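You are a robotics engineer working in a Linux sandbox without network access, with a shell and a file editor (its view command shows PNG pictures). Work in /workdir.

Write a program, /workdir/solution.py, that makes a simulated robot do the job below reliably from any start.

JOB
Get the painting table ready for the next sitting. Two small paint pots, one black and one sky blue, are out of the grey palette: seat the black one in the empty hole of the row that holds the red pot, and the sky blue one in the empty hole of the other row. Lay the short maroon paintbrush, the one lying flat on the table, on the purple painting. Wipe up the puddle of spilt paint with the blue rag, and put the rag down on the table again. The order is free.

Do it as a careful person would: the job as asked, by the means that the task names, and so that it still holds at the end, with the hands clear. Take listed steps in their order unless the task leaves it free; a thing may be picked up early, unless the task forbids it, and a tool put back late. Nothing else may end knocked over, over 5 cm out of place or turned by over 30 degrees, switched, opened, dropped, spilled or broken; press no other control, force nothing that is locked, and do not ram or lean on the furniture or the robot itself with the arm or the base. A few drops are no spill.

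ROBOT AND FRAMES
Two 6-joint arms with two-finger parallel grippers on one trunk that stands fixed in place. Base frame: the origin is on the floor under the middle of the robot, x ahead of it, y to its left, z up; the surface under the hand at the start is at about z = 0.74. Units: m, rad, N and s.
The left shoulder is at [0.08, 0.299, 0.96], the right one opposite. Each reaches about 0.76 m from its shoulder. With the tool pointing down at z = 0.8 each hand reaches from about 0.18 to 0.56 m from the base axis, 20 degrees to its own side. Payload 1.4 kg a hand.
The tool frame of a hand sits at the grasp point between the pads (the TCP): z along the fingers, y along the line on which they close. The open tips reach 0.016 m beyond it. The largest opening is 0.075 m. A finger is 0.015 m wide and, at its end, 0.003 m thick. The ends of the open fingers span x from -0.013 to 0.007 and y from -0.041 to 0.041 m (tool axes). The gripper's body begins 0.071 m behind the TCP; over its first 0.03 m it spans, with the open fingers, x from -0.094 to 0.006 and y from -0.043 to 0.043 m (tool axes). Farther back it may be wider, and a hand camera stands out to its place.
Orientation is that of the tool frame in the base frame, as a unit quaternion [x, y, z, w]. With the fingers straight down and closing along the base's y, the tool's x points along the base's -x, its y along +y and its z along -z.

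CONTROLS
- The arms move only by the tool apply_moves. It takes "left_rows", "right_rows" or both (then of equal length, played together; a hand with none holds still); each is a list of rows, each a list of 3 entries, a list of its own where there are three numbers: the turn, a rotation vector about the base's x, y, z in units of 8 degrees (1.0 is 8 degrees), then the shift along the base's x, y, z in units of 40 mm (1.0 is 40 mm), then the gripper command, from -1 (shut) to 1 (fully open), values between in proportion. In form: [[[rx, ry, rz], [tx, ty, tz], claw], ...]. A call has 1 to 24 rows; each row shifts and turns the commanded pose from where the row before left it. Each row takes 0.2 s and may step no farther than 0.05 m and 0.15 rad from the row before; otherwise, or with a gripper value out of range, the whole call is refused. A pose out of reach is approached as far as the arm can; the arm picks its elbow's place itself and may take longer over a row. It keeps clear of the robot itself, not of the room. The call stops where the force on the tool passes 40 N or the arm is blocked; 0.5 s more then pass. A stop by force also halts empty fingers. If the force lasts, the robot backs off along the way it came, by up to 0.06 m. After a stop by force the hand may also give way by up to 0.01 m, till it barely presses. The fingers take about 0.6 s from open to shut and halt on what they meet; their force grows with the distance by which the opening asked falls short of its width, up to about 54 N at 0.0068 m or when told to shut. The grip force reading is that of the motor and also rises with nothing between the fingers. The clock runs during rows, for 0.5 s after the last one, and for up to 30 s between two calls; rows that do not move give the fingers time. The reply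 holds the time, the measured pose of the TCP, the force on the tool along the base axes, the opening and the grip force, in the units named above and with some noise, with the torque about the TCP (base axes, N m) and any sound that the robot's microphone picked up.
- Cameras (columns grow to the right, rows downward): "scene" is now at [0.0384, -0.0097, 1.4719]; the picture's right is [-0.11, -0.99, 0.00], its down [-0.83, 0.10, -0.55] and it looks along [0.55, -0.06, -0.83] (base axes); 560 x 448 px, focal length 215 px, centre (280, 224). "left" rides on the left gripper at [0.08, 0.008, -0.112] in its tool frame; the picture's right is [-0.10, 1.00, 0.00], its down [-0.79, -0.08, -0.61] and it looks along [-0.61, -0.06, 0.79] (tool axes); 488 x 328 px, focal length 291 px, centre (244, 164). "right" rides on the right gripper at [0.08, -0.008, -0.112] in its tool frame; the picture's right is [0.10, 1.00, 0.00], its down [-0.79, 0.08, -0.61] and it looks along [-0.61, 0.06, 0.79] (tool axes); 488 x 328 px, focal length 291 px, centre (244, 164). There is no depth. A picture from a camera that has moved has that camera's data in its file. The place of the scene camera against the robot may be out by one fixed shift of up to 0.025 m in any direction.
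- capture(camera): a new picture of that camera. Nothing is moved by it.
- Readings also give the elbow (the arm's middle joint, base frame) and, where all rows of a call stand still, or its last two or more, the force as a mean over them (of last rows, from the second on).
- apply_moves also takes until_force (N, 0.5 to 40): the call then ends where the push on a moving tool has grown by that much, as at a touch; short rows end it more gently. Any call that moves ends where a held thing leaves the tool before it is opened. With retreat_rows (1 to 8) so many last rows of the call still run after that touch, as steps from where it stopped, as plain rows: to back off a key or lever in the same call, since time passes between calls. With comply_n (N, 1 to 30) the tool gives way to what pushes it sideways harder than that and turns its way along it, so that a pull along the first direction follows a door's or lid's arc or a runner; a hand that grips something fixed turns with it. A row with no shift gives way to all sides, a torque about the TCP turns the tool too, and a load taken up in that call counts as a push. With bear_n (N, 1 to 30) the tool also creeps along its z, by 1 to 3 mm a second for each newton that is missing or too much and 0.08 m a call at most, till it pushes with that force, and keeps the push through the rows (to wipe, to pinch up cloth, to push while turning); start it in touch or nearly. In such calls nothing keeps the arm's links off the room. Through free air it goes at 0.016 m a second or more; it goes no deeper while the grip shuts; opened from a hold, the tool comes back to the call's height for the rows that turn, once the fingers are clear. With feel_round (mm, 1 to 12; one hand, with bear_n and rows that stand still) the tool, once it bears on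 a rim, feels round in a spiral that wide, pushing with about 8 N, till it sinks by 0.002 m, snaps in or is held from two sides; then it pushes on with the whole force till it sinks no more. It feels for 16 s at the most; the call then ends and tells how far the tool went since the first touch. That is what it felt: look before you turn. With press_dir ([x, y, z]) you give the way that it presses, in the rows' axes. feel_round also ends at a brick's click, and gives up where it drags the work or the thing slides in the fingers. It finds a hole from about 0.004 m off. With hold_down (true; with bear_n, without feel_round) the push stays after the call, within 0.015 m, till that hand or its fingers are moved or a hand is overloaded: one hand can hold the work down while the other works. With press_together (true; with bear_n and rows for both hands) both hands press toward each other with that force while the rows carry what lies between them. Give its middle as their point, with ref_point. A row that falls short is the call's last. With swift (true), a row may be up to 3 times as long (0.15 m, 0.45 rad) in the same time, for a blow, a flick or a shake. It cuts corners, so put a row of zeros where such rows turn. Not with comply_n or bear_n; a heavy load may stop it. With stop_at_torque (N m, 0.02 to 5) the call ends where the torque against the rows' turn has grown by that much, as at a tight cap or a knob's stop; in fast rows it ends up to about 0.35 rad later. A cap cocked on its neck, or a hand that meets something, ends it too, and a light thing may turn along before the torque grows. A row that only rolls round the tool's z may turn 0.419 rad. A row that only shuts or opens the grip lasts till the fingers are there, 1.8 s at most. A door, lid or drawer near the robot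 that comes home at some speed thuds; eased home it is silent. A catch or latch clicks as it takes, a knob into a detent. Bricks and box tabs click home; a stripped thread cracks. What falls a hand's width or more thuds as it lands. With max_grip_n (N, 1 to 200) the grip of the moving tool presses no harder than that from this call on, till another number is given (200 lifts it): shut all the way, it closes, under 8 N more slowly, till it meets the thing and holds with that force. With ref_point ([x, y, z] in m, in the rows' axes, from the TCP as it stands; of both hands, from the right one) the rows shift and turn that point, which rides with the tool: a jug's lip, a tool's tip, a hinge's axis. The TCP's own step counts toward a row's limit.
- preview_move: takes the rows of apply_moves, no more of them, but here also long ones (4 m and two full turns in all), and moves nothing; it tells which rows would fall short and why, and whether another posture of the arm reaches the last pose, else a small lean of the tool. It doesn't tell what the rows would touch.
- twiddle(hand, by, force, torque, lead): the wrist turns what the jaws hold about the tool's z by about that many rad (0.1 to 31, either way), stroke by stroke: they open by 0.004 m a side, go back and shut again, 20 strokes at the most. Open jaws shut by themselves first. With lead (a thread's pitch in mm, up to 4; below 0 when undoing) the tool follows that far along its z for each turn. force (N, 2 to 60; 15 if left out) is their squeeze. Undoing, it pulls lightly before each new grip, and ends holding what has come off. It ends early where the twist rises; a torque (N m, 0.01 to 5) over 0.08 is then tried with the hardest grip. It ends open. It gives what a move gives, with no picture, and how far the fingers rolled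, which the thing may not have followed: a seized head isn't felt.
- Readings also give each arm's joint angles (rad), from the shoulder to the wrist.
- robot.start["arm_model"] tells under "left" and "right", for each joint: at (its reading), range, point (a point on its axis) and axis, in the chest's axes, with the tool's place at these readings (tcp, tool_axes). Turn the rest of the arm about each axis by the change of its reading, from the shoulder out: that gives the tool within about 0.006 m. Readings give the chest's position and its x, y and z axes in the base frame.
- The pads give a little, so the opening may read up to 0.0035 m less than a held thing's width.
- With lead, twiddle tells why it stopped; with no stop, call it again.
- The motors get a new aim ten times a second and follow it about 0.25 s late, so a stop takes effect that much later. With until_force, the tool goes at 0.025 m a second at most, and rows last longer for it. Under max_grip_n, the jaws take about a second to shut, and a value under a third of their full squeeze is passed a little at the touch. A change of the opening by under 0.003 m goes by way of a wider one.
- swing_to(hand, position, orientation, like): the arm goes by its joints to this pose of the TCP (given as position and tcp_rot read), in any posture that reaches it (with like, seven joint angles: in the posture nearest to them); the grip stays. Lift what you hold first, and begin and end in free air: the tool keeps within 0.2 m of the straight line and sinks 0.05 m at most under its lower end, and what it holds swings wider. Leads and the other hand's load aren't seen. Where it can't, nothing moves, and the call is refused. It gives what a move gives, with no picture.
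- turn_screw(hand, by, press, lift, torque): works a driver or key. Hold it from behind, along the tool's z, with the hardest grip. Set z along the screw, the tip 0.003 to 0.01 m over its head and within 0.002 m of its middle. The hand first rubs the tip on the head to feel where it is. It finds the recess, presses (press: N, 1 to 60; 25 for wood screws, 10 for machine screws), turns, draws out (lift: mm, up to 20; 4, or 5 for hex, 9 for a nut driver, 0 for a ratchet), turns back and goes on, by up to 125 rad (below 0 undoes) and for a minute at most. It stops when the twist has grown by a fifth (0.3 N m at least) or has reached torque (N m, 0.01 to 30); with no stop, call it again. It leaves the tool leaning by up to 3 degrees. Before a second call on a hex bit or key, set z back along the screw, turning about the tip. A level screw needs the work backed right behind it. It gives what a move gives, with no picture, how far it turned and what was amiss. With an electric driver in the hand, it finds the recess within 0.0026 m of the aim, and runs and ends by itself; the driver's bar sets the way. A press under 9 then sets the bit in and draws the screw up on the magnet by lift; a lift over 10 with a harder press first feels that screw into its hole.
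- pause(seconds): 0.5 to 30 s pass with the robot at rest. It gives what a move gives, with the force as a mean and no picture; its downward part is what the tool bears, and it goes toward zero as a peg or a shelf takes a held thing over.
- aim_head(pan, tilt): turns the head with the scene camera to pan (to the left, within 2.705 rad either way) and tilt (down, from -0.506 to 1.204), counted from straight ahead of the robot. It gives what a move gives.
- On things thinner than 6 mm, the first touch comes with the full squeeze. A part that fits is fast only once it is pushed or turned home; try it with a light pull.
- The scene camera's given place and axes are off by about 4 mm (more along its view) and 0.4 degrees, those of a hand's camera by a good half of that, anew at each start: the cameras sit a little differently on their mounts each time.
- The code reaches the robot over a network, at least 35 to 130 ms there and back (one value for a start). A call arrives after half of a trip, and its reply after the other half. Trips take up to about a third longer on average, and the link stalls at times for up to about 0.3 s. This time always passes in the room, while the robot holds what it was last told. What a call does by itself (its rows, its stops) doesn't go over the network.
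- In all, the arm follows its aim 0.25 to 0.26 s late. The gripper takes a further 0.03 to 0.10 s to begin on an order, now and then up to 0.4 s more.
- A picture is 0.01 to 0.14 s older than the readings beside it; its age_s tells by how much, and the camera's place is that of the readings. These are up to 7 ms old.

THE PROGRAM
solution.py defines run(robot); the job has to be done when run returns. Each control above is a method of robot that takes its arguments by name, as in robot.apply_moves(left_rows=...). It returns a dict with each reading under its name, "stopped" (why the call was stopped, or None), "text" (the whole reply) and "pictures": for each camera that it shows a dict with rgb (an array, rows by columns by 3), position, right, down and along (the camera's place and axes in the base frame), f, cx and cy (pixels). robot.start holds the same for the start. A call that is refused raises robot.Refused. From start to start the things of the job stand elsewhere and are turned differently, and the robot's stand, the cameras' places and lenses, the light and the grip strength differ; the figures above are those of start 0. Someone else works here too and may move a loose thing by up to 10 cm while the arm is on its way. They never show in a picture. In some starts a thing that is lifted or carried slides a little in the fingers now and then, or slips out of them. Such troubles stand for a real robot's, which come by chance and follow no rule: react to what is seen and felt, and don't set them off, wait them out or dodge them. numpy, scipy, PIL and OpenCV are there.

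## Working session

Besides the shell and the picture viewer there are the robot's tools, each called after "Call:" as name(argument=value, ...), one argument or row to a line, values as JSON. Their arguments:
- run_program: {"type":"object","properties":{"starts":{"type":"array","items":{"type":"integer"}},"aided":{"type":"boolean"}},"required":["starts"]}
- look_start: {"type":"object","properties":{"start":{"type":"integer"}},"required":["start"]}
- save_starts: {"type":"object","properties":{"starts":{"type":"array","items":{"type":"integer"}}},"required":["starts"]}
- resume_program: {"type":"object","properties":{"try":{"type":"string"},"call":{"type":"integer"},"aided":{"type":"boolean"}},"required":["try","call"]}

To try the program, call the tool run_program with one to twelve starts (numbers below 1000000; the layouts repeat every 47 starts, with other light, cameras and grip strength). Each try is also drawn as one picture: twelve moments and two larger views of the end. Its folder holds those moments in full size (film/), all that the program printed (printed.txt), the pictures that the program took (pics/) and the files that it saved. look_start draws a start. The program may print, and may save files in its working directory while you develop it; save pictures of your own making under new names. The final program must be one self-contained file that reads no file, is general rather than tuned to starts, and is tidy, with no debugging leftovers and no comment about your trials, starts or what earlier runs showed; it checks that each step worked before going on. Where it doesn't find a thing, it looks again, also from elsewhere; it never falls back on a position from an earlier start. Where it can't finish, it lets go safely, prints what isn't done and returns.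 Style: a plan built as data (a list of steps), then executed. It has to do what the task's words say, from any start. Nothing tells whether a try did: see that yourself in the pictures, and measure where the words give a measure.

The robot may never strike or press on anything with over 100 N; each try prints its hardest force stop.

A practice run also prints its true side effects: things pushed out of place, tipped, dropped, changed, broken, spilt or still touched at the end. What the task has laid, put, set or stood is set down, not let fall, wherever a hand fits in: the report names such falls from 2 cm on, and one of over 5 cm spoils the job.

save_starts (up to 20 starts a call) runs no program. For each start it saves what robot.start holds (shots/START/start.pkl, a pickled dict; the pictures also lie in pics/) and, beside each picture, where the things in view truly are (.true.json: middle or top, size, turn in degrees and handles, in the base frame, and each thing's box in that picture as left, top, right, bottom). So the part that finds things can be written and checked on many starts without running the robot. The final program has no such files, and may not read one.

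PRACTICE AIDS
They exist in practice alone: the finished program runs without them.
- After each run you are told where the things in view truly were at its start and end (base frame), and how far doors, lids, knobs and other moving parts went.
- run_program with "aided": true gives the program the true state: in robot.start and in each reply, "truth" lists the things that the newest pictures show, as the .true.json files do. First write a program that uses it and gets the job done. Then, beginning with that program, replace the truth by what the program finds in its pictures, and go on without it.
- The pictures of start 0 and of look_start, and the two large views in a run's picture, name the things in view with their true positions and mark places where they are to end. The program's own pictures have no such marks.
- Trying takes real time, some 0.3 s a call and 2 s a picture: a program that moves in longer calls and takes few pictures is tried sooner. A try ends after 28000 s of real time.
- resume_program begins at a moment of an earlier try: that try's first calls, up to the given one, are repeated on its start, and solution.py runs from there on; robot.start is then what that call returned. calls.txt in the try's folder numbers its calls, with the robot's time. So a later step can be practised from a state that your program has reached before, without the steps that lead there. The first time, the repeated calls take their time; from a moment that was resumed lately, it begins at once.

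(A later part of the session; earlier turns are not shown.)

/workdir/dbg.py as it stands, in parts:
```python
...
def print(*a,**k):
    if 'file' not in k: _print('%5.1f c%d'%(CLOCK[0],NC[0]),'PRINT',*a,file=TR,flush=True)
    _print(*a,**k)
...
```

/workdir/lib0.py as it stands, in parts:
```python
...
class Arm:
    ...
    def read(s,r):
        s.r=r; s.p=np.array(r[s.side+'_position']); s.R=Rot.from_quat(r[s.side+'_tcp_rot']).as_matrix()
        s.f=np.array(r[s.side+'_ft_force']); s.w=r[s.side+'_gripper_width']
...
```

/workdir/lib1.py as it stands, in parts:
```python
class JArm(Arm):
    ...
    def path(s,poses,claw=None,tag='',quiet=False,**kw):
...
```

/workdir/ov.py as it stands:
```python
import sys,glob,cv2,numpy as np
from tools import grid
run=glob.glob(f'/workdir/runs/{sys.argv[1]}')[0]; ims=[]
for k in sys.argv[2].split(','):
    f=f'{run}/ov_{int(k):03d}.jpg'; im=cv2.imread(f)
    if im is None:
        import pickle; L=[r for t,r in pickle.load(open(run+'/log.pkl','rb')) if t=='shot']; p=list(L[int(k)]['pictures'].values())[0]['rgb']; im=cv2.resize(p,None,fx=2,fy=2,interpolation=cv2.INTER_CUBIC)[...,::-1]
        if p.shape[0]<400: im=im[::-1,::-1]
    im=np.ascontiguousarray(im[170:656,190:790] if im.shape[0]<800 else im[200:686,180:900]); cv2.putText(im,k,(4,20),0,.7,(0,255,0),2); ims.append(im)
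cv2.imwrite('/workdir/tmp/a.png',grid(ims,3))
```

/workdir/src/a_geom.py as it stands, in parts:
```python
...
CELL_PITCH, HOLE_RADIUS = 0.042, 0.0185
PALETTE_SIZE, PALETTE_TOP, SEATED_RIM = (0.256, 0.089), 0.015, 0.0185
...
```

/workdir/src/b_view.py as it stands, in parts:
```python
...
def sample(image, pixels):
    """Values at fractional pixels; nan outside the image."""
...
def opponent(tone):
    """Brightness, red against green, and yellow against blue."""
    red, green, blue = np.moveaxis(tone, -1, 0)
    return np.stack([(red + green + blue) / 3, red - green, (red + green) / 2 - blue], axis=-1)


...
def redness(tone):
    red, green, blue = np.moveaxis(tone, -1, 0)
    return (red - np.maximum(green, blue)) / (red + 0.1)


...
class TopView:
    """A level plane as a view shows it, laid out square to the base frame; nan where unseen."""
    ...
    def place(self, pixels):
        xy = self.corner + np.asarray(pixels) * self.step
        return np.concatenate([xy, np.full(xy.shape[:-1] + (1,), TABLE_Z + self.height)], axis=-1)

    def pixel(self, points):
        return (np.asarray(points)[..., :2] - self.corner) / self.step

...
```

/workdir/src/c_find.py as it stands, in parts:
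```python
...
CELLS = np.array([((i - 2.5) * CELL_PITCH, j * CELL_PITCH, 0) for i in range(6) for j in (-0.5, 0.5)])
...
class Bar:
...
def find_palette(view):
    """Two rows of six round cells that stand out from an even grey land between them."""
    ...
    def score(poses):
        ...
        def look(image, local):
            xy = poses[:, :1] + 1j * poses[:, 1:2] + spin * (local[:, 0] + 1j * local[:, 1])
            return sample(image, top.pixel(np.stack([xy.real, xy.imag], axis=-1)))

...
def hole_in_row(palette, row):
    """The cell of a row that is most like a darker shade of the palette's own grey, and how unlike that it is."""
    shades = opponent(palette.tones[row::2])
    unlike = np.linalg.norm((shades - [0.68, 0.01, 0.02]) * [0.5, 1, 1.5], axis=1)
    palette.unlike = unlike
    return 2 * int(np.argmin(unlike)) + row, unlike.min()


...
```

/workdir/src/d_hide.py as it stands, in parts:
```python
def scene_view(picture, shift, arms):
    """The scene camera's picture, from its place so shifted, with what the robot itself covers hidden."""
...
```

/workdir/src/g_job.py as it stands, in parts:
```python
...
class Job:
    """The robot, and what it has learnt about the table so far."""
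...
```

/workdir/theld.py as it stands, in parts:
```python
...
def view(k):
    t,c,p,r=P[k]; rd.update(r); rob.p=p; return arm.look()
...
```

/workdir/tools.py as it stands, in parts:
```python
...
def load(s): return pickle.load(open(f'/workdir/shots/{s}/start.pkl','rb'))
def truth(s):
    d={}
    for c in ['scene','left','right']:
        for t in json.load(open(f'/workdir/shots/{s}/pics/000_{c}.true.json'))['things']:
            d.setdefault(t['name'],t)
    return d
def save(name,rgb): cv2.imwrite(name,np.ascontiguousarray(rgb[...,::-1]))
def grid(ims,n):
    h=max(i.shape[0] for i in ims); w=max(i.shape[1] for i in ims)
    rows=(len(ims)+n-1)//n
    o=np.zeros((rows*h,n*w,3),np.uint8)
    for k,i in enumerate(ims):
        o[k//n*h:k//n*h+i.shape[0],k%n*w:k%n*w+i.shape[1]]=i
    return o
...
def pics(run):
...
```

```bash
cd /workdir && grep -n "PLAN\|PRINT\|laid\|paint left" runs/017_start142/trace.txt | cut -c1-170; python ov.py '017_start142' 1,7,9,13,14,15; cat src/c_find.py | sed -n 1,140p
```

```text
46: 28.5 c58 PLAN pot [221.0 373.0 753.5] [531.0 359.5 765.5] 2.21 left h0.43 t-0.42 l0.00 h-1.47 t-0.42 l0.00
116:134.4 c143 PRINT seat the black pot in the red pot's row: the pot does not go into its hole
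120:254.7 c203 PLAN pot [335.0 -505.0 753.5] [495.5 359.4 765.5] None
121:254.7 c204 PLAN pot [335.0 -505.0 753.5] [321.3 -58.8 753.5] 0.00 right h-0.64 t-0.00 l0.00 h0.75 t-0.00 l0.00
123:271.1 c208 PRINT seat the black pot in the red pot's row: the pot is no longer where it was seen
125:379.6 c255 PLAN pot [335.0 -501.0 753.5] [495.7 364.5 765.5] None
126:379.6 c256 PLAN pot [335.0 -501.0 753.5] [321.3 -58.8 753.5] 0.00 right h-0.63 t-0.00 l0.00 h0.75 t-0.00 l0.00
128:392.1 c260 PRINT seat the black pot in the red pot's row: the pot is no longer where it was seen
130:401.3 c268 PLAN pot [315.0 203.0 753.5] [493.6 319.8 765.5] 0.70 left h-0.36 t0.07 l0.00 h0.75 t0.07 l0.00
152:453.8 c301 laid? False [260.5 20.9 744.5] h0.54 L200 0.45 [-260.0 -127.0]
153:453.8 c302 PLAN brush [260.5 20.9 744.5] h0.54 L200 on [704.2 38.6 744.0] h0.75 L349 ('left', np.float64(0.54), -0.25, 0.0, 0.0)
161:511.5 c333 laid? True [677.1 18.6 744.5] h1.51 L200 0.45 [68.7 68.7]
162:511.5 c333 PLAN pinch left -0.36 [468.8 521.2 757.0] h0.49 t-0.00 l0.00
163:511.5 c333 PLAN wipe 0.04 h0.49 t-0.00 l0.00 1555 [312.4 436.3 744.5]
168:531.0 c345 PLAN wipe 0.04 h0.49 t-0.00 l0.00 1555 [312.4 436.3 744.5]
174:594.8 c378  p66 paint left 0
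175:600.9 c382 laid? True [677.1 18.6 744.5] h1.51 L200 0.45 [68.7 68.7]
176:600.9 c382 laid? True [677.1 18.6 744.5] h1.51 L200 0.45 [68.7 68.7]
177:600.9 c382 PRINT Not done: seat the black pot in the red pot's row


# ---------------------------------------------------------------- finding things

CELLS = np.array([((i - 2.5) * CELL_PITCH, j * CELL_PITCH, 0) for i in range(6) for j in (-0.5, 0.5)])
LANDS = np.array([((i - 2) * CELL_PITCH, j * 0.039, 0) for i in range(5) for j in (-1, 0, 1)]
                 + [(i * 0.122, j * 0.037, 0) for i in (-1, 1) for j in (-1, 0, 1)])
SPOTS = np.array([(a, b, SEATED_RIM - 0.001) for a in np.arange(-0.138, 0.139, 0.006)
                  for b in np.arange(-0.048, 0.049, 0.006)])
RED_ROW, OTHER_ROW = 1, 0
BEYOND = np.array([(i * 3.5 * CELL_PITCH, j * CELL_PITCH, 0) for i in (-1, 1) for j in (-0.5, 0.5)])


@dataclass(frozen=True, eq=False)
class Paint:
    """The colour of a pot: how much a tone is like it, the opponent colours that set it off, and a sure response."""
    likeness: object
    contrast: np.ndarray
    sure: float


BLACK = Paint(blackness, np.float32([-1, 0, 0]), 0.9)
SKY_BLUE = Paint(blueness, np.float32([-0.4, -0.4, -0.6]), 0.68)


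@dataclass
class Palette:
    """Its pose, the tones of its cells against its own grey, its colours at the spots, and its empty cells."""
    middle: np.ndarray
    heading: float
    tones: np.ndarray = None
    looks: np.ndarray = None
    empty: tuple = ()

    def place(self, local):
        return self.middle + np.asarray(local) @ about("z", self.heading).T

    def cell(self, index, height=PALETTE_TOP):
        return self.place(CELLS[index] + height * UP)

    def covers(self, points, margin):
        local = (points - self.middle) @ about("z", self.heading)
        return (abs(local[..., :2]) < np.array(PALETTE_SIZE) / 2 + margin).all(axis=-1)


@dataclass
class Bar:
    """Something long and flat: a middle, the heading of its long side, and its length and width."""
    middle: np.ndarray
    heading: float
    size: tuple

    def ends(self):
        return self.middle + np.outer([-0.5, 0.5], towards(self.heading)) * self.size[0]

    def margin(self, points):
        """How far the points lie inside the edges."""
        local = (np.asarray(points) - self.middle) @ about("z", self.heading)
        return (np.array(self.size) / 2 - abs(local[..., :2])).min(axis=-1)


def work_area(view, step, height=0.0):
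    """The top view of all that the arms can reach, and where the table is in it."""
    top = TopView(view, (0.55, 0.0), np.array([0.45, 0.8]), step, height)
    bare = grown(grown(is_table(np.nan_to_num(top.tone)), -0.012 / step), 0.012 / step)
    labels, count = ndimage.label(bare)
    sizes = np.bincount(labels.ravel()) * step ** 2
    sizes[0] = 0
    top.table = hull_of(sizes[labels] > 0.02)
    return top


def broad_things(top, margin):
    """Where something clearly broader than a pot covers the table, with a margin round it."""
    covered = ndimage.binary_fill_holes(~is_table(np.nan_to_num(top.tone)) & top.seen & grown(top.table, -0.01 / top.step))
    return grown(grown(covered | (top.seen & ~top.table), -0.028 / top.step), (0.028 + margin) / top.step)


def find_palette(view):
    """Two rows of six round cells that stand out from an even grey land between them."""
    top = work_area(view, 0.002, SEATED_RIM)
    colours = opponent(top.tone)
    cells = blur(colours, 0.005 / top.step)
    vivid = np.nan_to_num(np.hypot(cells[..., 1], cells[..., 2])) * top.table
    rows, columns = np.nonzero((vivid == ndimage.maximum_filter(vivid, 15)) & (vivid > 0.2))
    order = np.argsort(-vivid[rows, columns])[:25]
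    seeds = top.place(np.stack([columns[order], rows[order]], axis=1) + 0.5)

    def score(poses):
        spin = np.exp(1j * poses[:, 2:])

        def look(image, local):
            xy = poses[:, :1] + 1j * poses[:, 1:2] + spin * (local[:, 0] + 1j * local[:, 1])
            return sample(image, top.pixel(np.stack([xy.real, xy.imag], axis=-1)))

        land = look(colours, LANDS)
        grey = np.median(np.nan_to_num(land), axis=1, keepdims=True)
        uneven = np.nan_to_num(np.linalg.norm(land - grey, axis=-1), nan=0.3).clip(0, 0.3).mean(axis=1)
        contrast = np.nan_to_num(np.linalg.norm(look(cells, CELLS) - grey, axis=-1)).clip(0, 0.45)
        left_out = np.nan_to_num(np.linalg.norm(look(cells, BEYOND)[..., 1:], axis=-1)).clip(0, 0.3).mean(axis=1)
        tint = np.linalg.norm(grey[:, 0, 1:], axis=1)
        return np.sqrt(contrast * 0.45).mean(axis=1) - 1.5 * uneven - tint - 0.5 * left_out

    poses = np.array([[*(seed - about("z", heading) @ cell)[:2], heading] for heading in np.arange(0, 2 * math.pi, 0.05)
                      for seed in seeds for cell in CELLS[::2]])
    if not len(poses):
        return None
    scale = np.array([0.003, 0.003, 0.03])
    fits = [minimize(lambda v: -score(v[None] * scale)[0], pose / scale, method="Nelder-Mead",
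                     options={"initial_simplex": pose / scale + np.r_[np.eye(3), [[0, 0, 0]]], "xatol": 0.05})
            for pose in poses[np.argsort(-score(poses))[:8]]]
    best = min(fits, key=lambda fit: fit.fun)
    x, y, heading = best.x * scale
    for half_turn in (0, math.pi):
        palette = Palette(at_height((x, y), 0), heading + half_turn)
        tones = np.median(sample(top.tone, top.pixel(palette.place(CELLS[:, None] + 0.011 * circle(12)))), axis=1)
        if -best.fun > 0.1 and redness(tones).max() > 0.4 and np.argmax(redness(tones)) % 2 == RED_ROW:
            palette.tones = tones / np.nanmedian(sample(top.tone, top.pixel(palette.place(LANDS))), axis=0)
            palette.looks = sample(colours, top.pixel(palette.place(SPOTS)))
            palette.score = -best.fun
            return palette
    return None


def hole_in_row(palette, row):
    """The cell of a row that is most like a darker shade of the palette's own grey, and how unlike that it is."""
    shades = opponent(palette.tones[row::2])
    unlike = np.linalg.norm((shades - [0.68, 0.01, 0.02]) * [0.5, 1, 1.5], axis=1)
    palette.unlike = unlike
    return 2 * int(np.argmin(unlike)) + row, unlike.min()


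def ring_response(top, feature):
    """How well a pot's rim at each place shows the feature all round, and the ground beside it does not."""
    image = np.nan_to_num(feature).astype(np.float32)
    rows, columns = image.shape

    def around(source, radius, spoke):
        shift = np.float32([[1, 0, -radius * spoke[0] / top.step], [0, 1, -radius * spoke[1] / top.step]])
        return cv2.warpAffine(source, shift, (columns, rows))
```

View /workdir/tmp/a.png

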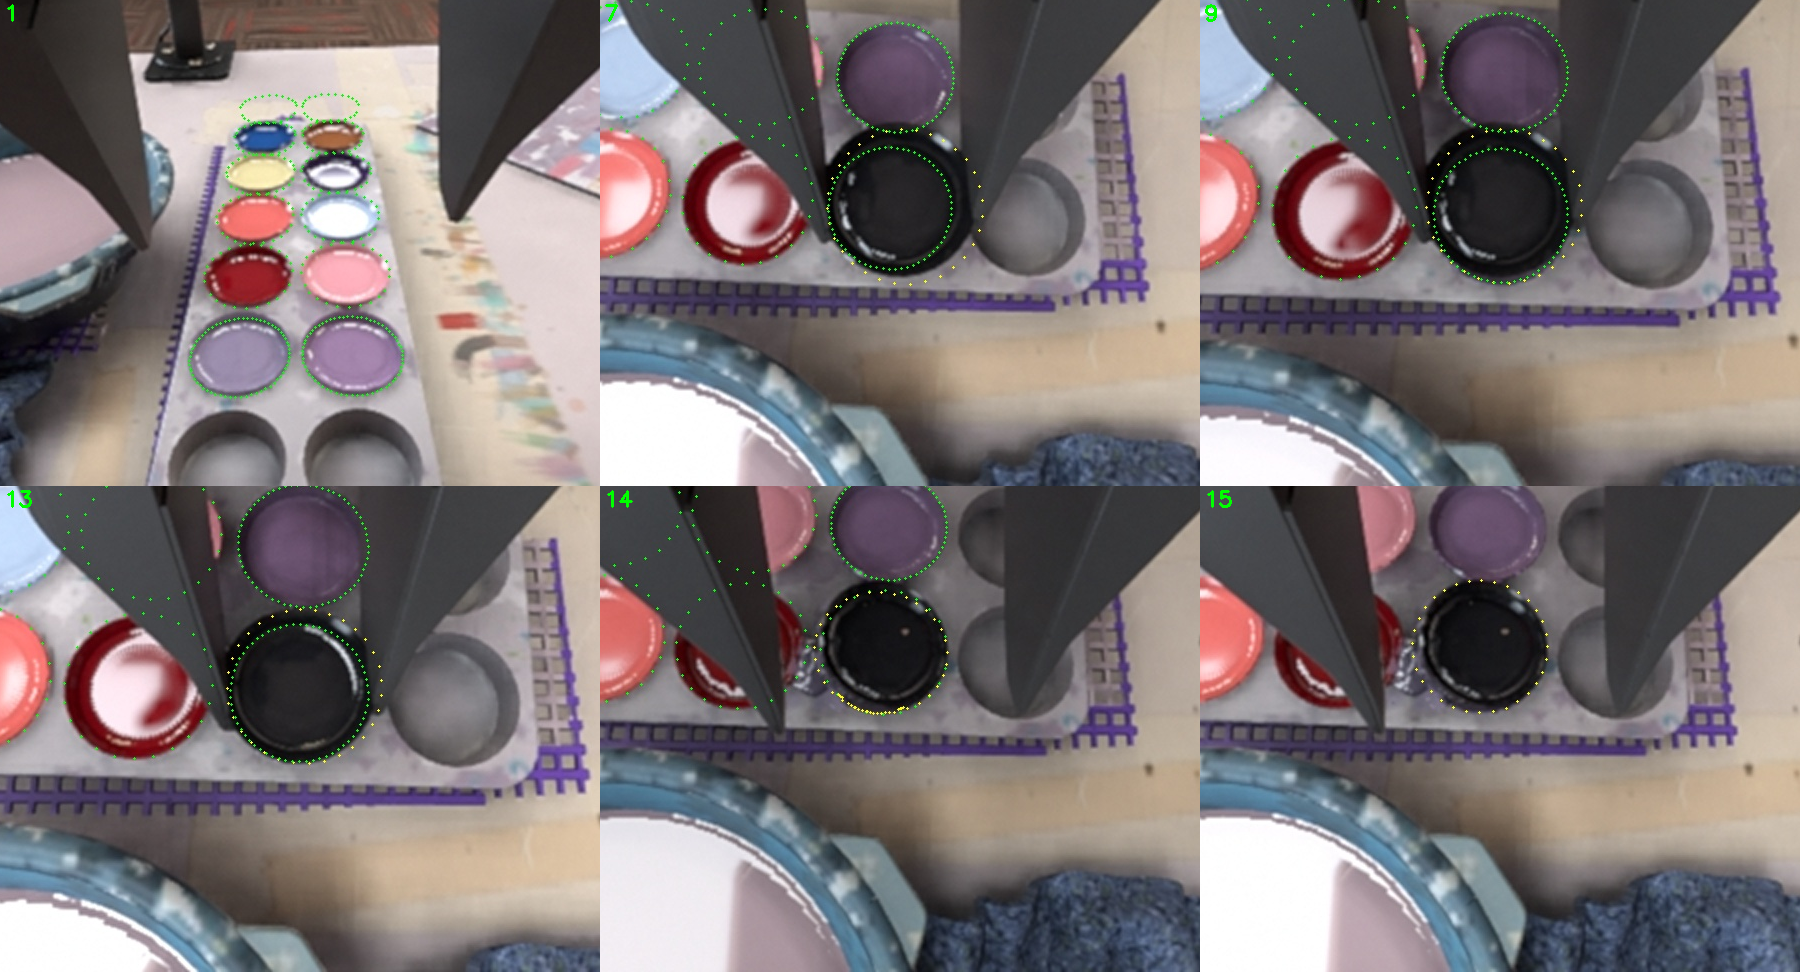

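```bash
cd /workdir && cat tools.py tscene.py; ls runs/017_start142/pics | head -20; ls runs | wc -l
```

```text
import pickle, json, numpy as np, cv2
def load(s): return pickle.load(open(f'/workdir/shots/{s}/start.pkl','rb'))
def truth(s):
    d={}
    for c in ['scene','left','right']:
        for t in json.load(open(f'/workdir/shots/{s}/pics/000_{c}.true.json'))['things']:
            d.setdefault(t['name'],t)
    return d
def save(name,rgb): cv2.imwrite(name,np.ascontiguousarray(rgb[...,::-1]))
def grid(ims,n):
    h=max(i.shape[0] for i in ims); w=max(i.shape[1] for i in ims)
    rows=(len(ims)+n-1)//n
    o=np.zeros((rows*h,n*w,3),np.uint8)
    for k,i in enumerate(ims):
        o[k//n*h:k//n*h+i.shape[0],k%n*w:k%n*w+i.shape[1]]=i
    return o
def proj(p,X):
    X=np.asarray(X,float)-np.asarray(p['position']); z=X@np.asarray(p['along'])
    return np.stack([p['cx']+p['f']*(X@np.asarray(p['right']))/z,p['cy']+p['f']*(X@np.asarray(p['down']))/z],-1)
def topview(p,c,half,res,z=0.74):
    n=int(2*half/res); g=(np.arange(n)-n/2+.5)*res
    X=np.stack(np.broadcast_arrays(c[0]-g[:,None],c[1]-g[None,:],z),-1)
    uv=proj(p,X).astype(np.float32)-.5
    return cv2.remap(p['rgb'],uv[...,0],uv[...,1],cv2.INTER_CUBIC)
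import glob,os
def last(n=1): return sorted(glob.glob('/workdir/runs/*'))[-n:]
def pics(run):
    L=pickle.load(open(run+'/log.pkl','rb'))
    from scipy.spatial.transform import Rotation
    st={k:v for k,v in load(int(run.split('start')[1].split('_')[0])%47).items() if k!='pictures'}; out=[]
    for t,r in L:
        if t=='move':
            if 'qc' in r: st[r['side']+'_position']=r['p']; st[r['side']+'_tcp_rot']=Rotation.from_matrix(r['R']).as_quat()
            else: st.update(r)
        else:
            for c,p in r['pictures'].items(): out.append((t,c,p,{**st,**r}))
    return out
def sheet(run,name,n=4,sel=None,crop=None):
    ims=[]
    for k,(t,c,p,r) in enumerate(pics(run)):
        if sel is not None and k not in sel: continue
        im=p['rgb'][::-1,::-1].copy() if c!='scene' else p['rgb'][60:388,36:524].copy()
        cv2.putText(im,f'{k} {t}',(4,322),0,.5,(0,255,0),1); ims.append(im)
    save(name,grid(ims,n))
for f in 'a_geom b_view c_find d_hide d_track e_move f_plan g_job'.split(): exec(open(f'src/{f}.py').read())
from tools import *
import types,sys,time
np.set_printoptions(suppress=True,precision=3,linewidth=200)
def eul(R): h,l,t=Rotation.from_matrix(R@about('y',-math.pi)).as_euler('ZXY'); return 'h%.2f t%.2f'%(h,-t)
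for run in sorted(glob.glob('runs/007_*')):
    st=int(run.split('start')[1]); s=load(st%47); T=truth(st%47)
    t,c,p,r=[x for x in pics(run) if x[1]=='scene'][0]
    job=Job(types.SimpleNamespace(start=s)); job.readings.update(r)
    sv=Survey(job,scene_view(p,0,job.arms)); job.latest=sv; sv.palette
    out=f'{st:2d}'
    for n,paint in (('black',BLACK),('sky blue',SKY_BLUE)):
        top=work_area(sv.view,.002,POT_HEIGHT); al=sv.bare_table(top)&~broad_things(top,.012); sc,rim=find_pot(top,paint,al); s2,r2=find_pot(top,paint,al&~top.near(rim,.045))
        pal=sv.palette; top=TopView(sv.view,pal.middle,.18,.002,SEATED_RIM+.005); taken=[top.near(pal.cell(i),.012) for i in range(12) if i not in pal.empty]
        s3,_=find_pot(top,paint,np.any([top.near(pal.cell(c),.045) for c in pal.empty],axis=0)&~np.any(taken,axis=0))
        e=length(flat(rim-T[n+' paint pot']['centre']))*1e3 if n+' paint pot' in T else -1
        out+=' | %.2f e%2.0f false %.2f %s pal %.2f'%(sc,e,s2,r2[:2] if s2>.55 else '',s3)
    b=sv.brush; sc=sv.top.score; tb=T.get('short maroon paintbrush')
    if b and tb: d=(b.middle-tb['centre'])@about('z',b.heading); out+=' | brush %.2f along %3.0f across %3.0f'%(sc,d[0]*1e3,d[1]*1e3)
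    far=np.linalg.norm(flat(sv.top.points[:,:,None]-np.linspace(*b.ends(),20)),axis=-1).min(-1)>.02
    find_brush(sv.top,sv.bare_table(sv.top)&far&~broad_things(sv.top,.005),0); out+=' false %.2f'%sv.top.score
    print(out); continue
    t0=time.time(); top,rag=sv.rag; sp=sv.puddle
    for a in job.arms:
        wc,w,cs=plan_wiping(a.chain,sp); cost,pos,R=plan_pinch(a,top,rag)
        if w is not None and cost<9: out+=' | %s wipe %.2f %s pinch %.2f %s %s d%.0f'%(a.side[0],wc,eul(w),cost,eul(R),pos[:2],1e3*top.step*sample(ndimage.distance_transform_edt(rag).astype(np.float32),top.pixel([pos]))[0])
    print(out,'%.1fs'%(time.time()-t0))
000_left.json
000_left.png
000_right.json
000_right.png
000_scene.json
000_scene.png
007_scene.json
007_scene.png
012_left.json
012_left.png
018_scene.json
018_scene.png
067_left.json
067_left.png
071_left.json
071_left.png
074_left.json
074_left.png
077_left.json
077_left.png
30
```

```bash
cd /workdir && cat > tpal.py <<'E'
for f in 'a_geom b_view c_find d_hide d_track e_move f_plan g_job'.split(): exec(open(f'src/{f}.py').read())
from tools import *
import types,sys,time
np.set_printoptions(suppress=True,precision=3,linewidth=200)
ims=[]
for run in sorted(glob.glob('runs/0[01]*')):
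    if not os.path.exists(run+'/log.pkl') or int(run[5:8])<7 or run[5:8] in('009','013','015','016'): continue
    st=int(run.split('start')[1]); s=load(st%47); T=truth(st%47)
    P=[x for x in pics(run) if x[1]=='scene']
    if not P: continue
    t,c,p,r=P[0]
    job=Job(types.SimpleNamespace(start=s)); job.readings.update(r)
    v=scene_view(p,0,job.arms); pal=find_palette(v)
    top=TopView(v,pal.middle,0.2,0.001,SEATED_RIM)
    g=np.stack(np.meshgrid(np.arange(-.19,.19,.001),np.arange(-.065,.065,.001)),-1)
    im=sample(top.tone,top.pixel(pal.place(np.concatenate([g,0*g[...,:1]],-1))))
    im=(np.nan_to_num(im)*200).clip(0,255).astype(np.uint8).copy()
    cv2.putText(im,run[5:],(2,10),0,.35,(255,0,0),1)
    for x in (62,318): cv2.line(im,(x,0),(x,12),(0,255,0)); cv2.line(im,(x,118),(x,130),(0,255,0))
    ims.append(im)
save('tmp/a.png',grid(ims,4))
E
python tpal.py; sed -n 1,223p src/b_view.py
```

```text
# ---------------------------------------------------------------- pictures

def sample(image, pixels):
    """Values at fractional pixels; nan outside the image."""
    spots = (np.asarray(pixels) - 0.5).astype(np.float32).reshape(-1, 2)
    count = len(spots)
    spots = np.pad(spots, ((0, -count % 256), (0, 0))).reshape(-1, 256, 2)
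    values = cv2.remap(image, spots, None, cv2.INTER_LINEAR, borderValue=(math.nan,) * 4)
    return values.reshape(-1, *image.shape[2:])[:count].reshape(*np.shape(pixels)[:-1], *image.shape[2:])


def blur(image, sigma):
    return cv2.GaussianBlur(image, (0, 0), sigma)


def disc(radius):
    return cv2.getStructuringElement(cv2.MORPH_ELLIPSE, (2 * round(radius) + 1,) * 2)


def opponent(tone):
    """Brightness, red against green, and yellow against blue."""
    red, green, blue = np.moveaxis(tone, -1, 0)
    return np.stack([(red + green + blue) / 3, red - green, (red + green) / 2 - blue], axis=-1)


def blackness(tone):
    return np.clip((0.8 - tone.max(axis=-1)) / 0.55, 0, 1)


def blueness(tone):
    red, green, blue = np.moveaxis(tone, -1, 0)
    return np.clip(np.minimum(blue - red, 2.5 * (green - red)) / (blue + 0.15) / 0.3, 0, 1) * (blue > 0.5)


def redness(tone):
    red, green, blue = np.moveaxis(tone, -1, 0)
    return (red - np.maximum(green, blue)) / (red + 0.1)


def is_table(tone):
    return (tone.min(axis=-1) > 0.55) & (np.ptp(tone, axis=-1) < 0.2 * tone.max(axis=-1))


class View:
    """A picture, in tones that make the table white, with its camera's pose."""

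    def __init__(self, picture):
        self.rgb = np.asarray(picture["rgb"], np.float32)
        self.origin = np.array(picture["position"], float)
        self.axes = Rotation.from_matrix(np.array([picture[k] for k in ("right", "down", "along")]).T).as_matrix()
        self.f, self.centre = picture["f"], np.array([picture["cx"], picture["cy"]])
        self.hidden = np.zeros(self.rgb.shape[:2], np.uint8)
        self.tone = None

    def balance(self):
        """Takes the commonest bright colour on the table's plane for white."""
        rows, columns = np.mgrid[0:self.rgb.shape[0]:3, 0:self.rgb.shape[1]:3]
        spots = self.on_level(np.stack([columns, rows], axis=-1), 0)
        colours = self.rgb[::3, ::3]
        useful = (np.linalg.norm(spots[..., :2] - [0.5, 0], axis=-1) < 0.55) & (self.hidden[::3, ::3] == 0)
        colours = colours[useful] if useful.sum() > 200 else colours.reshape(-1, 3)
        low, high = np.percentile(colours.min(axis=1), [60, 92])
        bright = colours[(colours.min(axis=1) >= low) & (colours.min(axis=1) <= high)]
        self.tone = self.rgb / np.maximum(np.median(bright, axis=0), 20)

    def depth(self, points):
        return (np.asarray(points) - self.origin) @ self.axes[:, 2]

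    def project(self, points):
        local = (np.asarray(points) - self.origin) @ self.axes
        return self.centre + self.f * local[..., :2] / np.maximum(local[..., 2:], 1e-3)

    def on_level(self, pixels, height):
        slopes = (np.asarray(pixels) - self.centre) / self.f
        rays = slopes @ self.axes[:, :2].T + self.axes[:, 2]
        return self.origin + rays * (TABLE_Z + height - self.origin[2]) / np.minimum(rays[..., 2:], -1e-3)

    def hide_hull(self, points, margin):
        """Marks what lies behind a convex body as hidden; the margin is in pixels."""
        hull = cv2.convexHull(np.clip(self.project(points), -4000, 4000).astype(np.int32))
        cv2.fillConvexPoly(self.hidden, hull, 1)
        cv2.polylines(self.hidden, [hull], True, 1, 2 * margin + 1)

    def seen(self, image=None):
        """The tones (or another image of the same size), nan where hidden."""
        return np.where(self.hidden[..., None] > 0, np.float32("nan"), self.tone if image is None else image)

    def corrected(self, values, pivot):
        """The view with its camera turned about the pivot by the first three values and shifted by the others."""
        other, spin = copy.copy(self), turn(values[:3])
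        other.origin, other.axes = pivot + spin @ (self.origin - pivot) + values[3:], spin @ self.axes
        return other


class TopView:
    """A level plane as a view shows it, laid out square to the base frame; nan where unseen."""

    def __init__(self, view, middle, half, step, height=0.0):
        self.step, self.height = step, height
        self.corner = np.asarray(middle[:2]) - half
        columns, rows = np.meshgrid(*(np.arange(round(2 * h / step)) + 0.5 for h in np.broadcast_to(half, 2)))
        self.points = self.place(np.stack([columns, rows], axis=-1))
        image = view.seen()
        per_step = view.f * step / length(at_height(middle, height) - view.origin)
        if per_step > 1.5:
            image = blur(image, per_step / 3)
        self.tone = sample(image, view.project(self.points))
        self.seen = np.isfinite(self.tone[..., 0])

    def place(self, pixels):
        xy = self.corner + np.asarray(pixels) * self.step
        return np.concatenate([xy, np.full(xy.shape[:-1] + (1,), TABLE_Z + self.height)], axis=-1)

    def pixel(self, points):
        return (np.asarray(points)[..., :2] - self.corner) / self.step

    def near(self, point, radius):
        return np.linalg.norm(flat(self.points - point), axis=-1) < radius

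    def turned(self, image, heading):
        """The image with that heading along its rows, and the places of its pixels."""
        count = round(math.hypot(*image.shape[:2]))
        middle = np.array(image.shape[1::-1]) / 2
        spin = about("z", heading)[:2, :2]
        shift = middle - spin @ np.full(2, count / 2 - 0.5) - 0.5
        result = cv2.warpAffine(image, np.c_[spin, shift], (count, count), flags=cv2.INTER_LINEAR | cv2.WARP_INVERSE_MAP,
                                borderValue=(math.nan,) * 4)
        return result, lambda row, column: self.place(spin @ [column, row] + shift + 0.5)


def peak(image):
    row, column = np.unravel_index(np.argmax(image), image.shape)
    return float(image[row, column]), row, column


def largest_patch(mask):
    labels, count = ndimage.label(mask)
    return labels == 1 + np.argmax(np.bincount(labels.ravel())[1:]) if count else labels > 0


def hull_of(mask):
    filled = np.zeros(mask.shape, np.uint8)
    if mask.any():
        cv2.fillConvexPoly(filled, cv2.convexHull(cv2.findNonZero(mask.astype(np.uint8))), 1)
    return filled > 0


def grown(mask, radius):
    """The mask widened by so many pixels, or narrowed where they are below zero."""
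    return (cv2.dilate if radius > 0 else cv2.erode)(mask.astype(np.uint8), disc(abs(radius))) > 0


def fit_edges(image, outline, start, spread, reaches, guess=None):
    """Fits a model to the edges of an image (nan where hidden; with one channel, higher inside than outside).

    outline(values) gives pixels and their outward normals. The search begins at the guess, or else at the start,
    to which the values are drawn as the spread tells. Returns the values, and for each point whether it is in
    sight and whether it lies on an edge.
    """
    values = np.array(start if guess is None else guess, float)
    for reach in reaches:
        pixels, normals = outline(values)
        steps = np.arange(-reach - 0.75, reach + 0.76, 0.25)
        profiles = sample(image, pixels[:, None] + steps[:, None] * normals[:, None])
        falls = np.nan_to_num(profiles[:, :-6] - profiles[:, 6:])
        slopes = falls.clip(0) if image.ndim == 2 else np.linalg.norm(falls, axis=-1)
        in_sight = np.isfinite(profiles[:, abs(steps) < 1 + reach / 3]).reshape(len(pixels), -1).all(axis=1)
        steps = steps[3:-3]
        crests = np.zeros_like(slopes)
        crests[:, 1:-1] = slopes[:, 1:-1] * (slopes[:, 1:-1] >= slopes[:, 2:]) * (slopes[:, 1:-1] >= slopes[:, :-2])
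        best = np.argmax(np.sqrt(crests) * np.exp(-0.5 * (steps / (0.7 * reach)) ** 2), axis=1)
        strength = np.clip(crests[np.arange(len(best)), best] / 0.1, 0, 1) * in_sight
        found = steps[best]
        nudges = np.diag(spread) * 0.02
        jacobian = np.stack([((outline(values + d)[0] - pixels) * normals).sum(axis=1) / 0.02 for d in nudges], axis=1)
        change = np.zeros(len(values))
        for width in (reach, reach / 2, reach / 4, reach / 5):
            weights = strength / (1 + ((found - jacobian @ change) / max(width, 0.6)) ** 2) ** 2 / max(reach / 2, 1) ** 2
            change = np.linalg.solve(jacobian.T @ (jacobian * weights[:, None]) + np.eye(len(values)),
                                     jacobian.T @ (weights * found) + (start - values) / spread)
        values = values + change * spread
    return values, in_sight, (abs(found - jacobian @ change) < 1.0) & (strength > 0.3)


def edge_image(view):
    """Colours for finding edges, without the small glints."""
    dull = cv2.morphologyEx(view.tone, cv2.MORPH_OPEN, np.ones((3, 3), np.uint8))
    return view.seen(blur(opponent(dull) * np.float32([1, 1.5, 1.5]), 0.6))


def best_fit(fits):
    """Of several results of fit_edges, the one that explains the picture best."""
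    return max(fits, key=lambda fit: fit[2].sum() - 0.4 * fit[1].sum())


def ring_outline(view, middle, radius, count, axes=np.eye(3)):
    """Pixels and outward normals of a circle."""
    pixels = view.project(middle + radius * circle(count) @ axes.T)
    return pixels, unit(np.roll(pixels, -1, axis=0) - np.roll(pixels, 1, axis=0))[:, ::-1] * [-1, 1]


def seated_outline(view, rim):
    """The outline of a seated pot: its rim, and on the near side the line where its wall meets the palette."""
    top, normals = ring_outline(view, rim, POT_RIM, 24)
    low, _ = ring_outline(view, at_height(rim, PALETTE_TOP), POT_WALL, 24)
    return np.where(((low - top) * normals).sum(axis=1, keepdims=True) > 0, low, top), normals


def pot_outline(view, rim, axes, floor=-math.inf):
    """The whole rim of a pot, and the outline of as much of its wall as faces the camera and is above a floor."""
    eye, taper = (view.origin - rim) @ axes, (POT_WALL - POT_FOOT) / POT_HEIGHT
    span = math.acos(np.clip((POT_WALL + taper * eye[2]) / length(eye[:2]), -1, 1))
    angles = heading_of(eye) + span * np.r_[-np.ones(8), np.linspace(-0.8, 0.8, 24), np.ones(8)]
    spokes = np.stack([np.cos(angles), np.sin(angles)], axis=1) @ axes[:, :2].T
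    depths = np.clip(rim[2] + POT_WALL * spokes[:, 2] - floor, 0.002, POT_HEIGHT)
    depths *= np.r_[np.linspace(0.3, 0.8, 8), np.ones(24), np.linspace(0.8, 0.3, 8)]
    wall = view.project(rim + (POT_WALL - taper * depths)[:, None] * spokes - depths[:, None] * axes[:, 2])
    normals = np.concatenate([np.gradient(part, axis=0) for part in np.split(wall, (8, 32))])
    ring, ring_normals = ring_outline(view, rim, POT_RIM, 64, axes)
    shows = span > 0.5
    return np.r_[ring, wall if shows else wall + 1e4], np.r_[ring_normals, unit(normals)[:, ::-1] * [-1, 1]]
```

View /workdir/tmp/a.png

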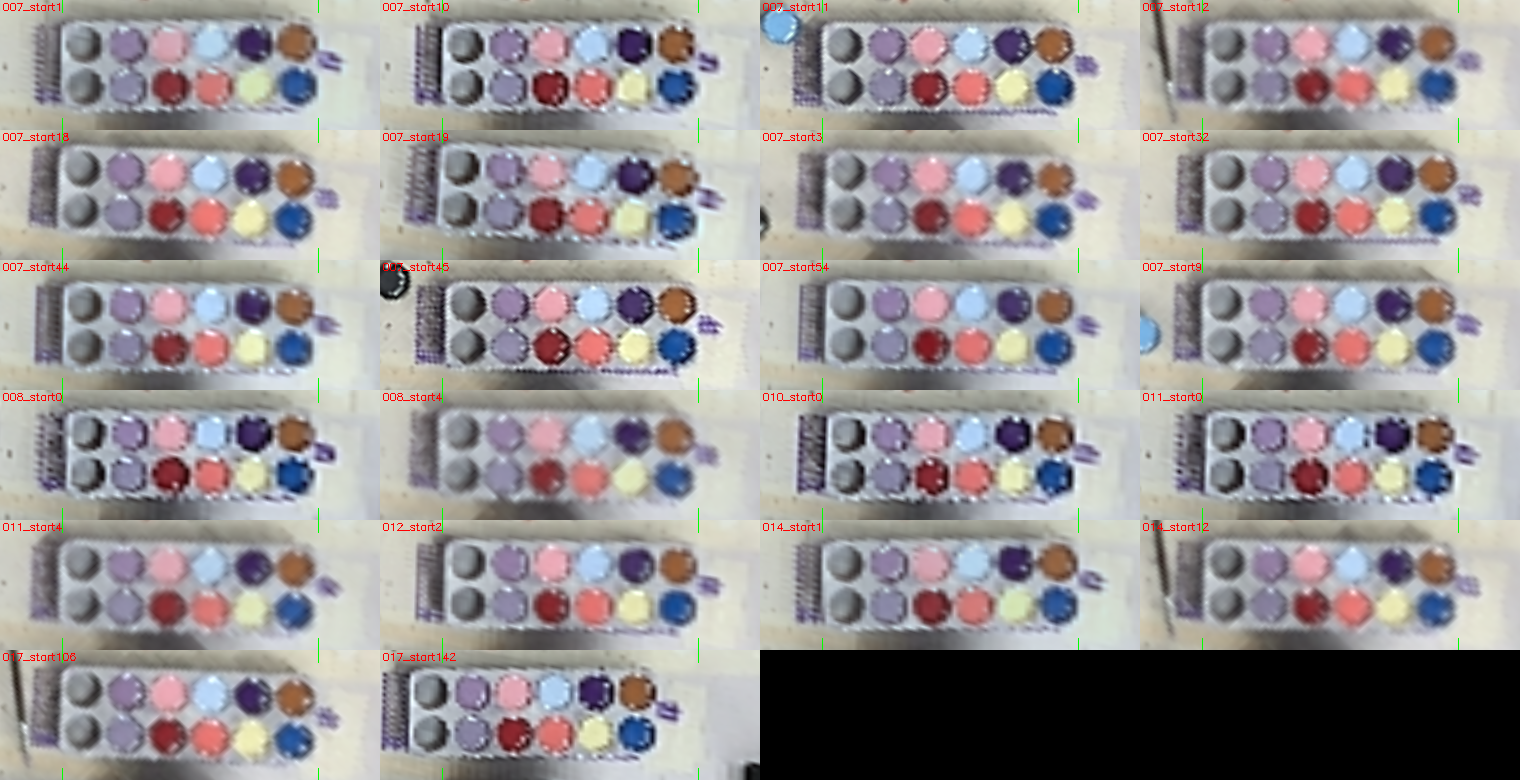

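```bash
cd /workdir && python - <<'E'
p='src/c_find.py'; s=open(p).read()
s=s.replace('''SPOTS = np''','''CORNERS = np.array([cell + (a, b, 0) for cell in CELLS for a in (-0.018, 0.018) for b in (-0.018, 0.018)])
SPOTS = np''',1)
s=s.replace('''        contrast = np.nan_to_num(np.linalg.norm(look(cells, CELLS) - grey, axis=-1)).clip(0, 0.45)
''','''        round_cells = look(colours, CORNERS).reshape(len(poses), len(CELLS), 4, 3) - look(cells, CELLS)[:, :, None]
        contrast = np.nan_to_num(np.sort(np.linalg.norm(round_cells, axis=-1))[..., 1]).clip(0, 0.45)
''')
s=s.replace("    best = min(fits, key=lambda fit: fit.fun)\n    x, y, heading","    best = min(fits, key=lambda fit: fit.fun)\n    view.score = score\n    x, y, heading")
open(p,'w').write(s)
E
cat > tpal2.py <<'E'
for f in 'a_geom b_view c_find d_hide d_track e_move f_plan g_job'.split(): exec(open(f'src/{f}.py').read())
from tools import *
import types,sys,time
np.set_printoptions(suppress=True,precision=3,linewidth=200)
for run in sorted(glob.glob('runs/0[01]*')):
    if not os.path.exists(run+'/log.pkl') or int(run[5:8])<7 or run[5:8] in('009','013','015','016'): continue
    st=int(run.split('start')[1]); s=load(st%47); T=truth(st%47)
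    P=[x for x in pics(run) if x[1]=='scene']
    out=run[5:]
    for t,c,p,r in P[:1]+P[-1:]*(len(P)>2):
        job=Job(types.SimpleNamespace(start=s)); job.readings.update(r)
        v=scene_view(p,0,job.arms); t0=time.time(); pal=find_palette(v)
        if pal is None: out+=' None'; continue
        sc=[]
        for k in(-1,0,1):
            pose=np.r_[pal.place([k*CELL_PITCH,0,0])[:2],pal.heading]; scale=np.array([.003,.003,.03])
            sc.append(-minimize(lambda x:-v.score(x[None]*scale)[0],pose/scale,method='Nelder-Mead',options={"initial_simplex": pose / scale + np.r_[np.eye(3), [[0, 0, 0]]], "xatol": 0.05}).fun)
        out+=' | %.3f margins %.3f %.3f red %d holes %s %.2f %.2f %.1fs'%(sc[1],sc[1]-sc[0],sc[1]-sc[2],np.argmax(redness(pal.tones)),[hole_in_row(pal,r)[0] for r in(0,1)],hole_in_row(pal,0)[1],hole_in_row(pal,1)[1],time.time()-t0)
    print(out)
E
python tpal2.py
```

```text
007_start1 | 0.232 margins 0.068 0.060 red 5 holes [0, 1] 0.04 0.06 1.6s
007_start10 | 0.219 margins 0.042 0.047 red 5 holes [0, 1] 0.04 0.01 1.8s
007_start11 | 0.253 margins 0.069 0.039 red 5 holes [0, 1] 0.03 0.05 2.2s
007_start12 | 0.269 margins 0.089 0.049 red 5 holes [0, 1] 0.03 0.03 2.1s
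007_start18 | 0.243 margins 0.075 0.036 red 5 holes [0, 1] 0.03 0.05 2.0s
007_start19 | 0.208 margins 0.067 0.061 red 5 holes [0, 1] 0.08 0.12 2.3s
007_start3 | 0.245 margins 0.072 0.052 red 5 holes [0, 1] 0.04 0.03 2.2s
007_start32 | 0.260 margins 0.076 0.057 red 5 holes [0, 1] 0.02 0.02 1.8s
007_start44 | 0.228 margins 0.066 0.074 red 5 holes [0, 1] 0.03 0.05 1.8s
007_start45 | 0.238 margins 0.049 0.065 red 5 holes [0, 1] 0.09 0.09 2.5s
007_start54 | 0.223 margins 0.060 0.069 red 5 holes [0, 1] 0.01 0.02 2.3s
007_start9 | 0.258 margins 0.082 0.058 red 5 holes [0, 1] 0.03 0.04 2.1s
008_start0 | 0.195 margins 0.058 0.033 red 5 holes [0, 1] 0.05 0.02 1.9s
008_start4 | 0.246 margins 0.089 0.050 red 5 holes [0, 1] 0.08 0.08 1.7s
010_start0 | 0.210 margins 0.078 0.048 red 5 holes [0, 1] 0.02 0.05 1.6s | 0.205 margins 0.085 0.046 red 5 holes [0, 1] 0.03 0.04 1.3s
011_start0 | 0.197 margins 0.060 0.043 red 5 holes [0, 1] 0.02 0.06 1.3s | 0.199 margins 0.062 0.048 red 5 holes [0, 1] 0.03 0.05 1.2s
011_start4 | 0.256 margins 0.068 0.055 red 5 holes [0, 1] 0.05 0.06 1.4s | 0.246 margins 0.076 0.055 red 5 holes [0, 3] 0.04 0.18 1.3s
012_start2 | 0.261 margins 0.089 0.071 red 5 holes [0, 1] 0.03 0.05 1.7s | 0.263 margins 0.092 0.107 red 5 holes [2, 3] 0.21 0.19 1.5s
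014_start1 | 0.223 margins 0.059 0.051 red 5 holes [0, 1] 0.03 0.04 1.7s | 0.228 margins 0.063 0.052 red 5 holes [0, 1] 0.06 0.07 2.0s
014_start12 | 0.265 margins 0.081 0.057 red 5 holes [0, 1] 0.06 0.05 1.9s | 0.261 margins 0.084 0.088 red 5 holes [2, 3] 0.21 0.19 1.6s
017_start106 | 0.261 margins 0.070 0.057 red 5 holes [0, 1] 0.06 0.07 1.7s | 0.252 margins 0.087 0.090 red 5 holes [2, 3] 0.21 0.19 1.7s
017_start142 | 0.198 margins 0.052 0.027 red 5 holes [0, 1] 0.02 0.03 2.4s | 0.184 margins 0.069 0.079 red 5 holes [2, 1] 0.18 0.05 2.3s
```

```bash
cd /workdir && python - <<'E'
p='src/c_find.py'; s=open(p).read()
s=s.replace('''        return np.sqrt(contrast * 0.45).mean(axis=1) - 1.5 * uneven - tint - 0.5 * left_out
''','''        faintest = contrast.reshape(len(poses), -1, 2).mean(axis=2).min(axis=1).clip(0, 0.2)
        return np.sqrt(contrast * 0.45).mean(axis=1) + 0.6 * faintest - 1.5 * uneven - tint - 0.5 * left_out
''').replace("-best.fun > 0.1 and","-best.fun > 0.15 and")
open(p,'w').write(s)
s=open('tpal2.py').read()
s=s.replace("P[:1]+P[-1:]*(len(P)>2)","P[:1]").replace("    print(out)","    print(out,*[opponent(pal.tones[i]).round(2) for i in range(4)],[(hole_in_row(pal,r),np.sort(pal.unlike)[1].round(2))[1].item() for r in (0,1)])")
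open('tpal2.py','w').write(s)
E
python tpal2.py | sed 's/np.float64//g; s/margins//; s/ red 5 holes//'
```

```text
007_start1 | 0.352  0.083 0.166 [0, 1] 0.04 0.06 2.6s [0.61 0.03 0.02] [0.57 0.01 0.01] [ 0.77  0.1  -0.09] [ 0.81  0.03 -0.1 ] [0.2, 0.19]
007_start10 | 0.340  0.059 0.145 [0, 1] 0.09 0.08 2.7s [0.51 0.   0.01] [0.53 0.02 0.02] [ 0.77  0.11 -0.11] [ 0.8   0.03 -0.11] [0.22, 0.2]
007_start11 | 0.373  0.069 0.138 [0, 1] 0.03 0.05 2.3s [ 0.64 -0.    0.01] [ 0.66 -0.   -0.01] [ 0.75  0.11 -0.11] [ 0.75  0.03 -0.11] [0.22, 0.19]
007_start12 | 0.389  0.152 0.141 [0, 1] 0.03 0.03 2.2s [ 0.67  0.   -0.  ] [ 0.66  0.   -0.  ] [ 0.75  0.09 -0.09] [ 0.74  0.04 -0.09] [0.19, 0.18]
007_start18 | 0.356  0.072 0.125 [0, 1] 0.03 0.04 2.4s [ 0.64 -0.    0.01] [ 0.64 -0.    0.  ] [ 0.77  0.11 -0.1 ] [ 0.77  0.03 -0.09] [0.21, 0.18]
007_start19 | 0.320  0.086 0.171 [0, 3] 0.14 0.16 2.4s [0.41 0.04 0.04] [0.35 0.05 0.06] [ 0.8   0.11 -0.09] [ 0.79  0.04 -0.08] [0.2, 0.18]
007_start3 | 0.361  0.091 0.132 [0, 1] 0.04 0.02 2.4s [ 0.7   0.01 -0.  ] [0.67 0.01 0.01] [ 0.77  0.1  -0.1 ] [ 0.77  0.03 -0.09] [0.21, 0.17]
007_start32 | 0.380  0.124 0.149 [0, 1] 0.02 0.02 2.2s [0.65 0.02 0.02] [0.68 0.   0.01] [ 0.79  0.11 -0.09] [ 0.76  0.04 -0.08] [0.2, 0.16]
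007_start44 | 0.348  0.077 0.172 [0, 1] 0.02 0.04 2.3s [0.64 0.01 0.03] [0.6  0.01 0.03] [ 0.8   0.11 -0.09] [ 0.76  0.05 -0.08] [0.21, 0.16]
007_start45 | 0.357  0.067 0.122 [0, 1] 0.08 0.08 2.7s [ 0.55  0.01 -0.01] [ 0.54  0.   -0.  ] [ 0.8   0.12 -0.12] [ 0.82  0.04 -0.12] [0.24, 0.22]
007_start54 | 0.344  0.063 0.174 [0, 1] 0.01 0.02 1.9s [0.69 0.   0.02] [ 0.67 -0.    0.01] [ 0.79  0.11 -0.1 ] [ 0.8   0.02 -0.1 ] [0.22, 0.18]
007_start9 | 0.378  0.092 0.162 [0, 1] 0.03 0.04 1.8s [ 0.7 -0.   0. ] [ 0.66 -0.01 -0.01] [ 0.76  0.11 -0.09] [ 0.77  0.04 -0.09] [0.21, 0.17]
008_start0 | 0.314  0.057 0.135 [0, 1] 0.07 0.02 1.7s [ 0.7  -0.01 -0.02] [0.68 0.01 0.01] [ 0.79  0.1  -0.1 ] [ 0.77  0.04 -0.1 ] [0.21, 0.18]
008_start4 | 0.367  0.090 0.149 [0, 1] 0.08 0.08 2.3s [0.52 0.02 0.01] [0.52 0.02 0.01] [ 0.78  0.1  -0.09] [ 0.81  0.03 -0.09] [0.2, 0.18]
010_start0 | 0.329  0.078 0.157 [0, 1] 0.03 0.06 2.2s [0.65 0.   0.  ] [ 0.64 -0.   -0.02] [ 0.75  0.1  -0.11] [ 0.75  0.03 -0.1 ] [0.21, 0.18]
011_start0 | 0.314  0.068 0.145 [0, 1] 0.01 0.06 1.7s [0.66 0.   0.01] [0.56 0.01 0.01] [ 0.77  0.11 -0.11] [ 0.74  0.03 -0.09] [0.22, 0.17]
011_start4 | 0.375  0.067 0.156 [0, 1] 0.05 0.07 2.2s [0.6  0.   0.01] [0.56 0.01 0.  ] [ 0.79  0.09 -0.09] [ 0.8   0.03 -0.09] [0.19, 0.17]
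012_start2 | 0.380  0.075 0.175 [0, 1] 0.03 0.06 1.7s [0.69 0.01 0.  ] [0.58 0.01 0.  ] [ 0.76  0.11 -0.1 ] [ 0.76  0.04 -0.1 ] [0.21, 0.19]
014_start1 | 0.343  0.065 0.154 [0, 1] 0.03 0.04 2.0s [0.62 0.01 0.02] [ 0.64 -0.01 -0.  ] [ 0.76  0.09 -0.09] [ 0.77  0.02 -0.09] [0.19, 0.17]
014_start12 | 0.384  0.153 0.155 [0, 1] 0.05 0.05 1.8s [0.59 0.   0.01] [0.6  0.01 0.  ] [ 0.78  0.1  -0.1 ] [ 0.75  0.03 -0.1 ] [0.21, 0.18]
017_start106 | 0.381  0.075 0.154 [0, 1] 0.06 0.07 1.8s [0.56 0.01 0.02] [0.54 0.01 0.01] [ 0.75  0.11 -0.1 ] [ 0.79  0.04 -0.11] [0.22, 0.2]
017_start142 | 0.317  0.056 0.155 [0, 1] 0.02 0.03 1.5s [0.68 0.   0.01] [0.64 0.   0.01] [ 0.75  0.11 -0.09] [ 0.74  0.04 -0.08] [0.19, 0.16]
```

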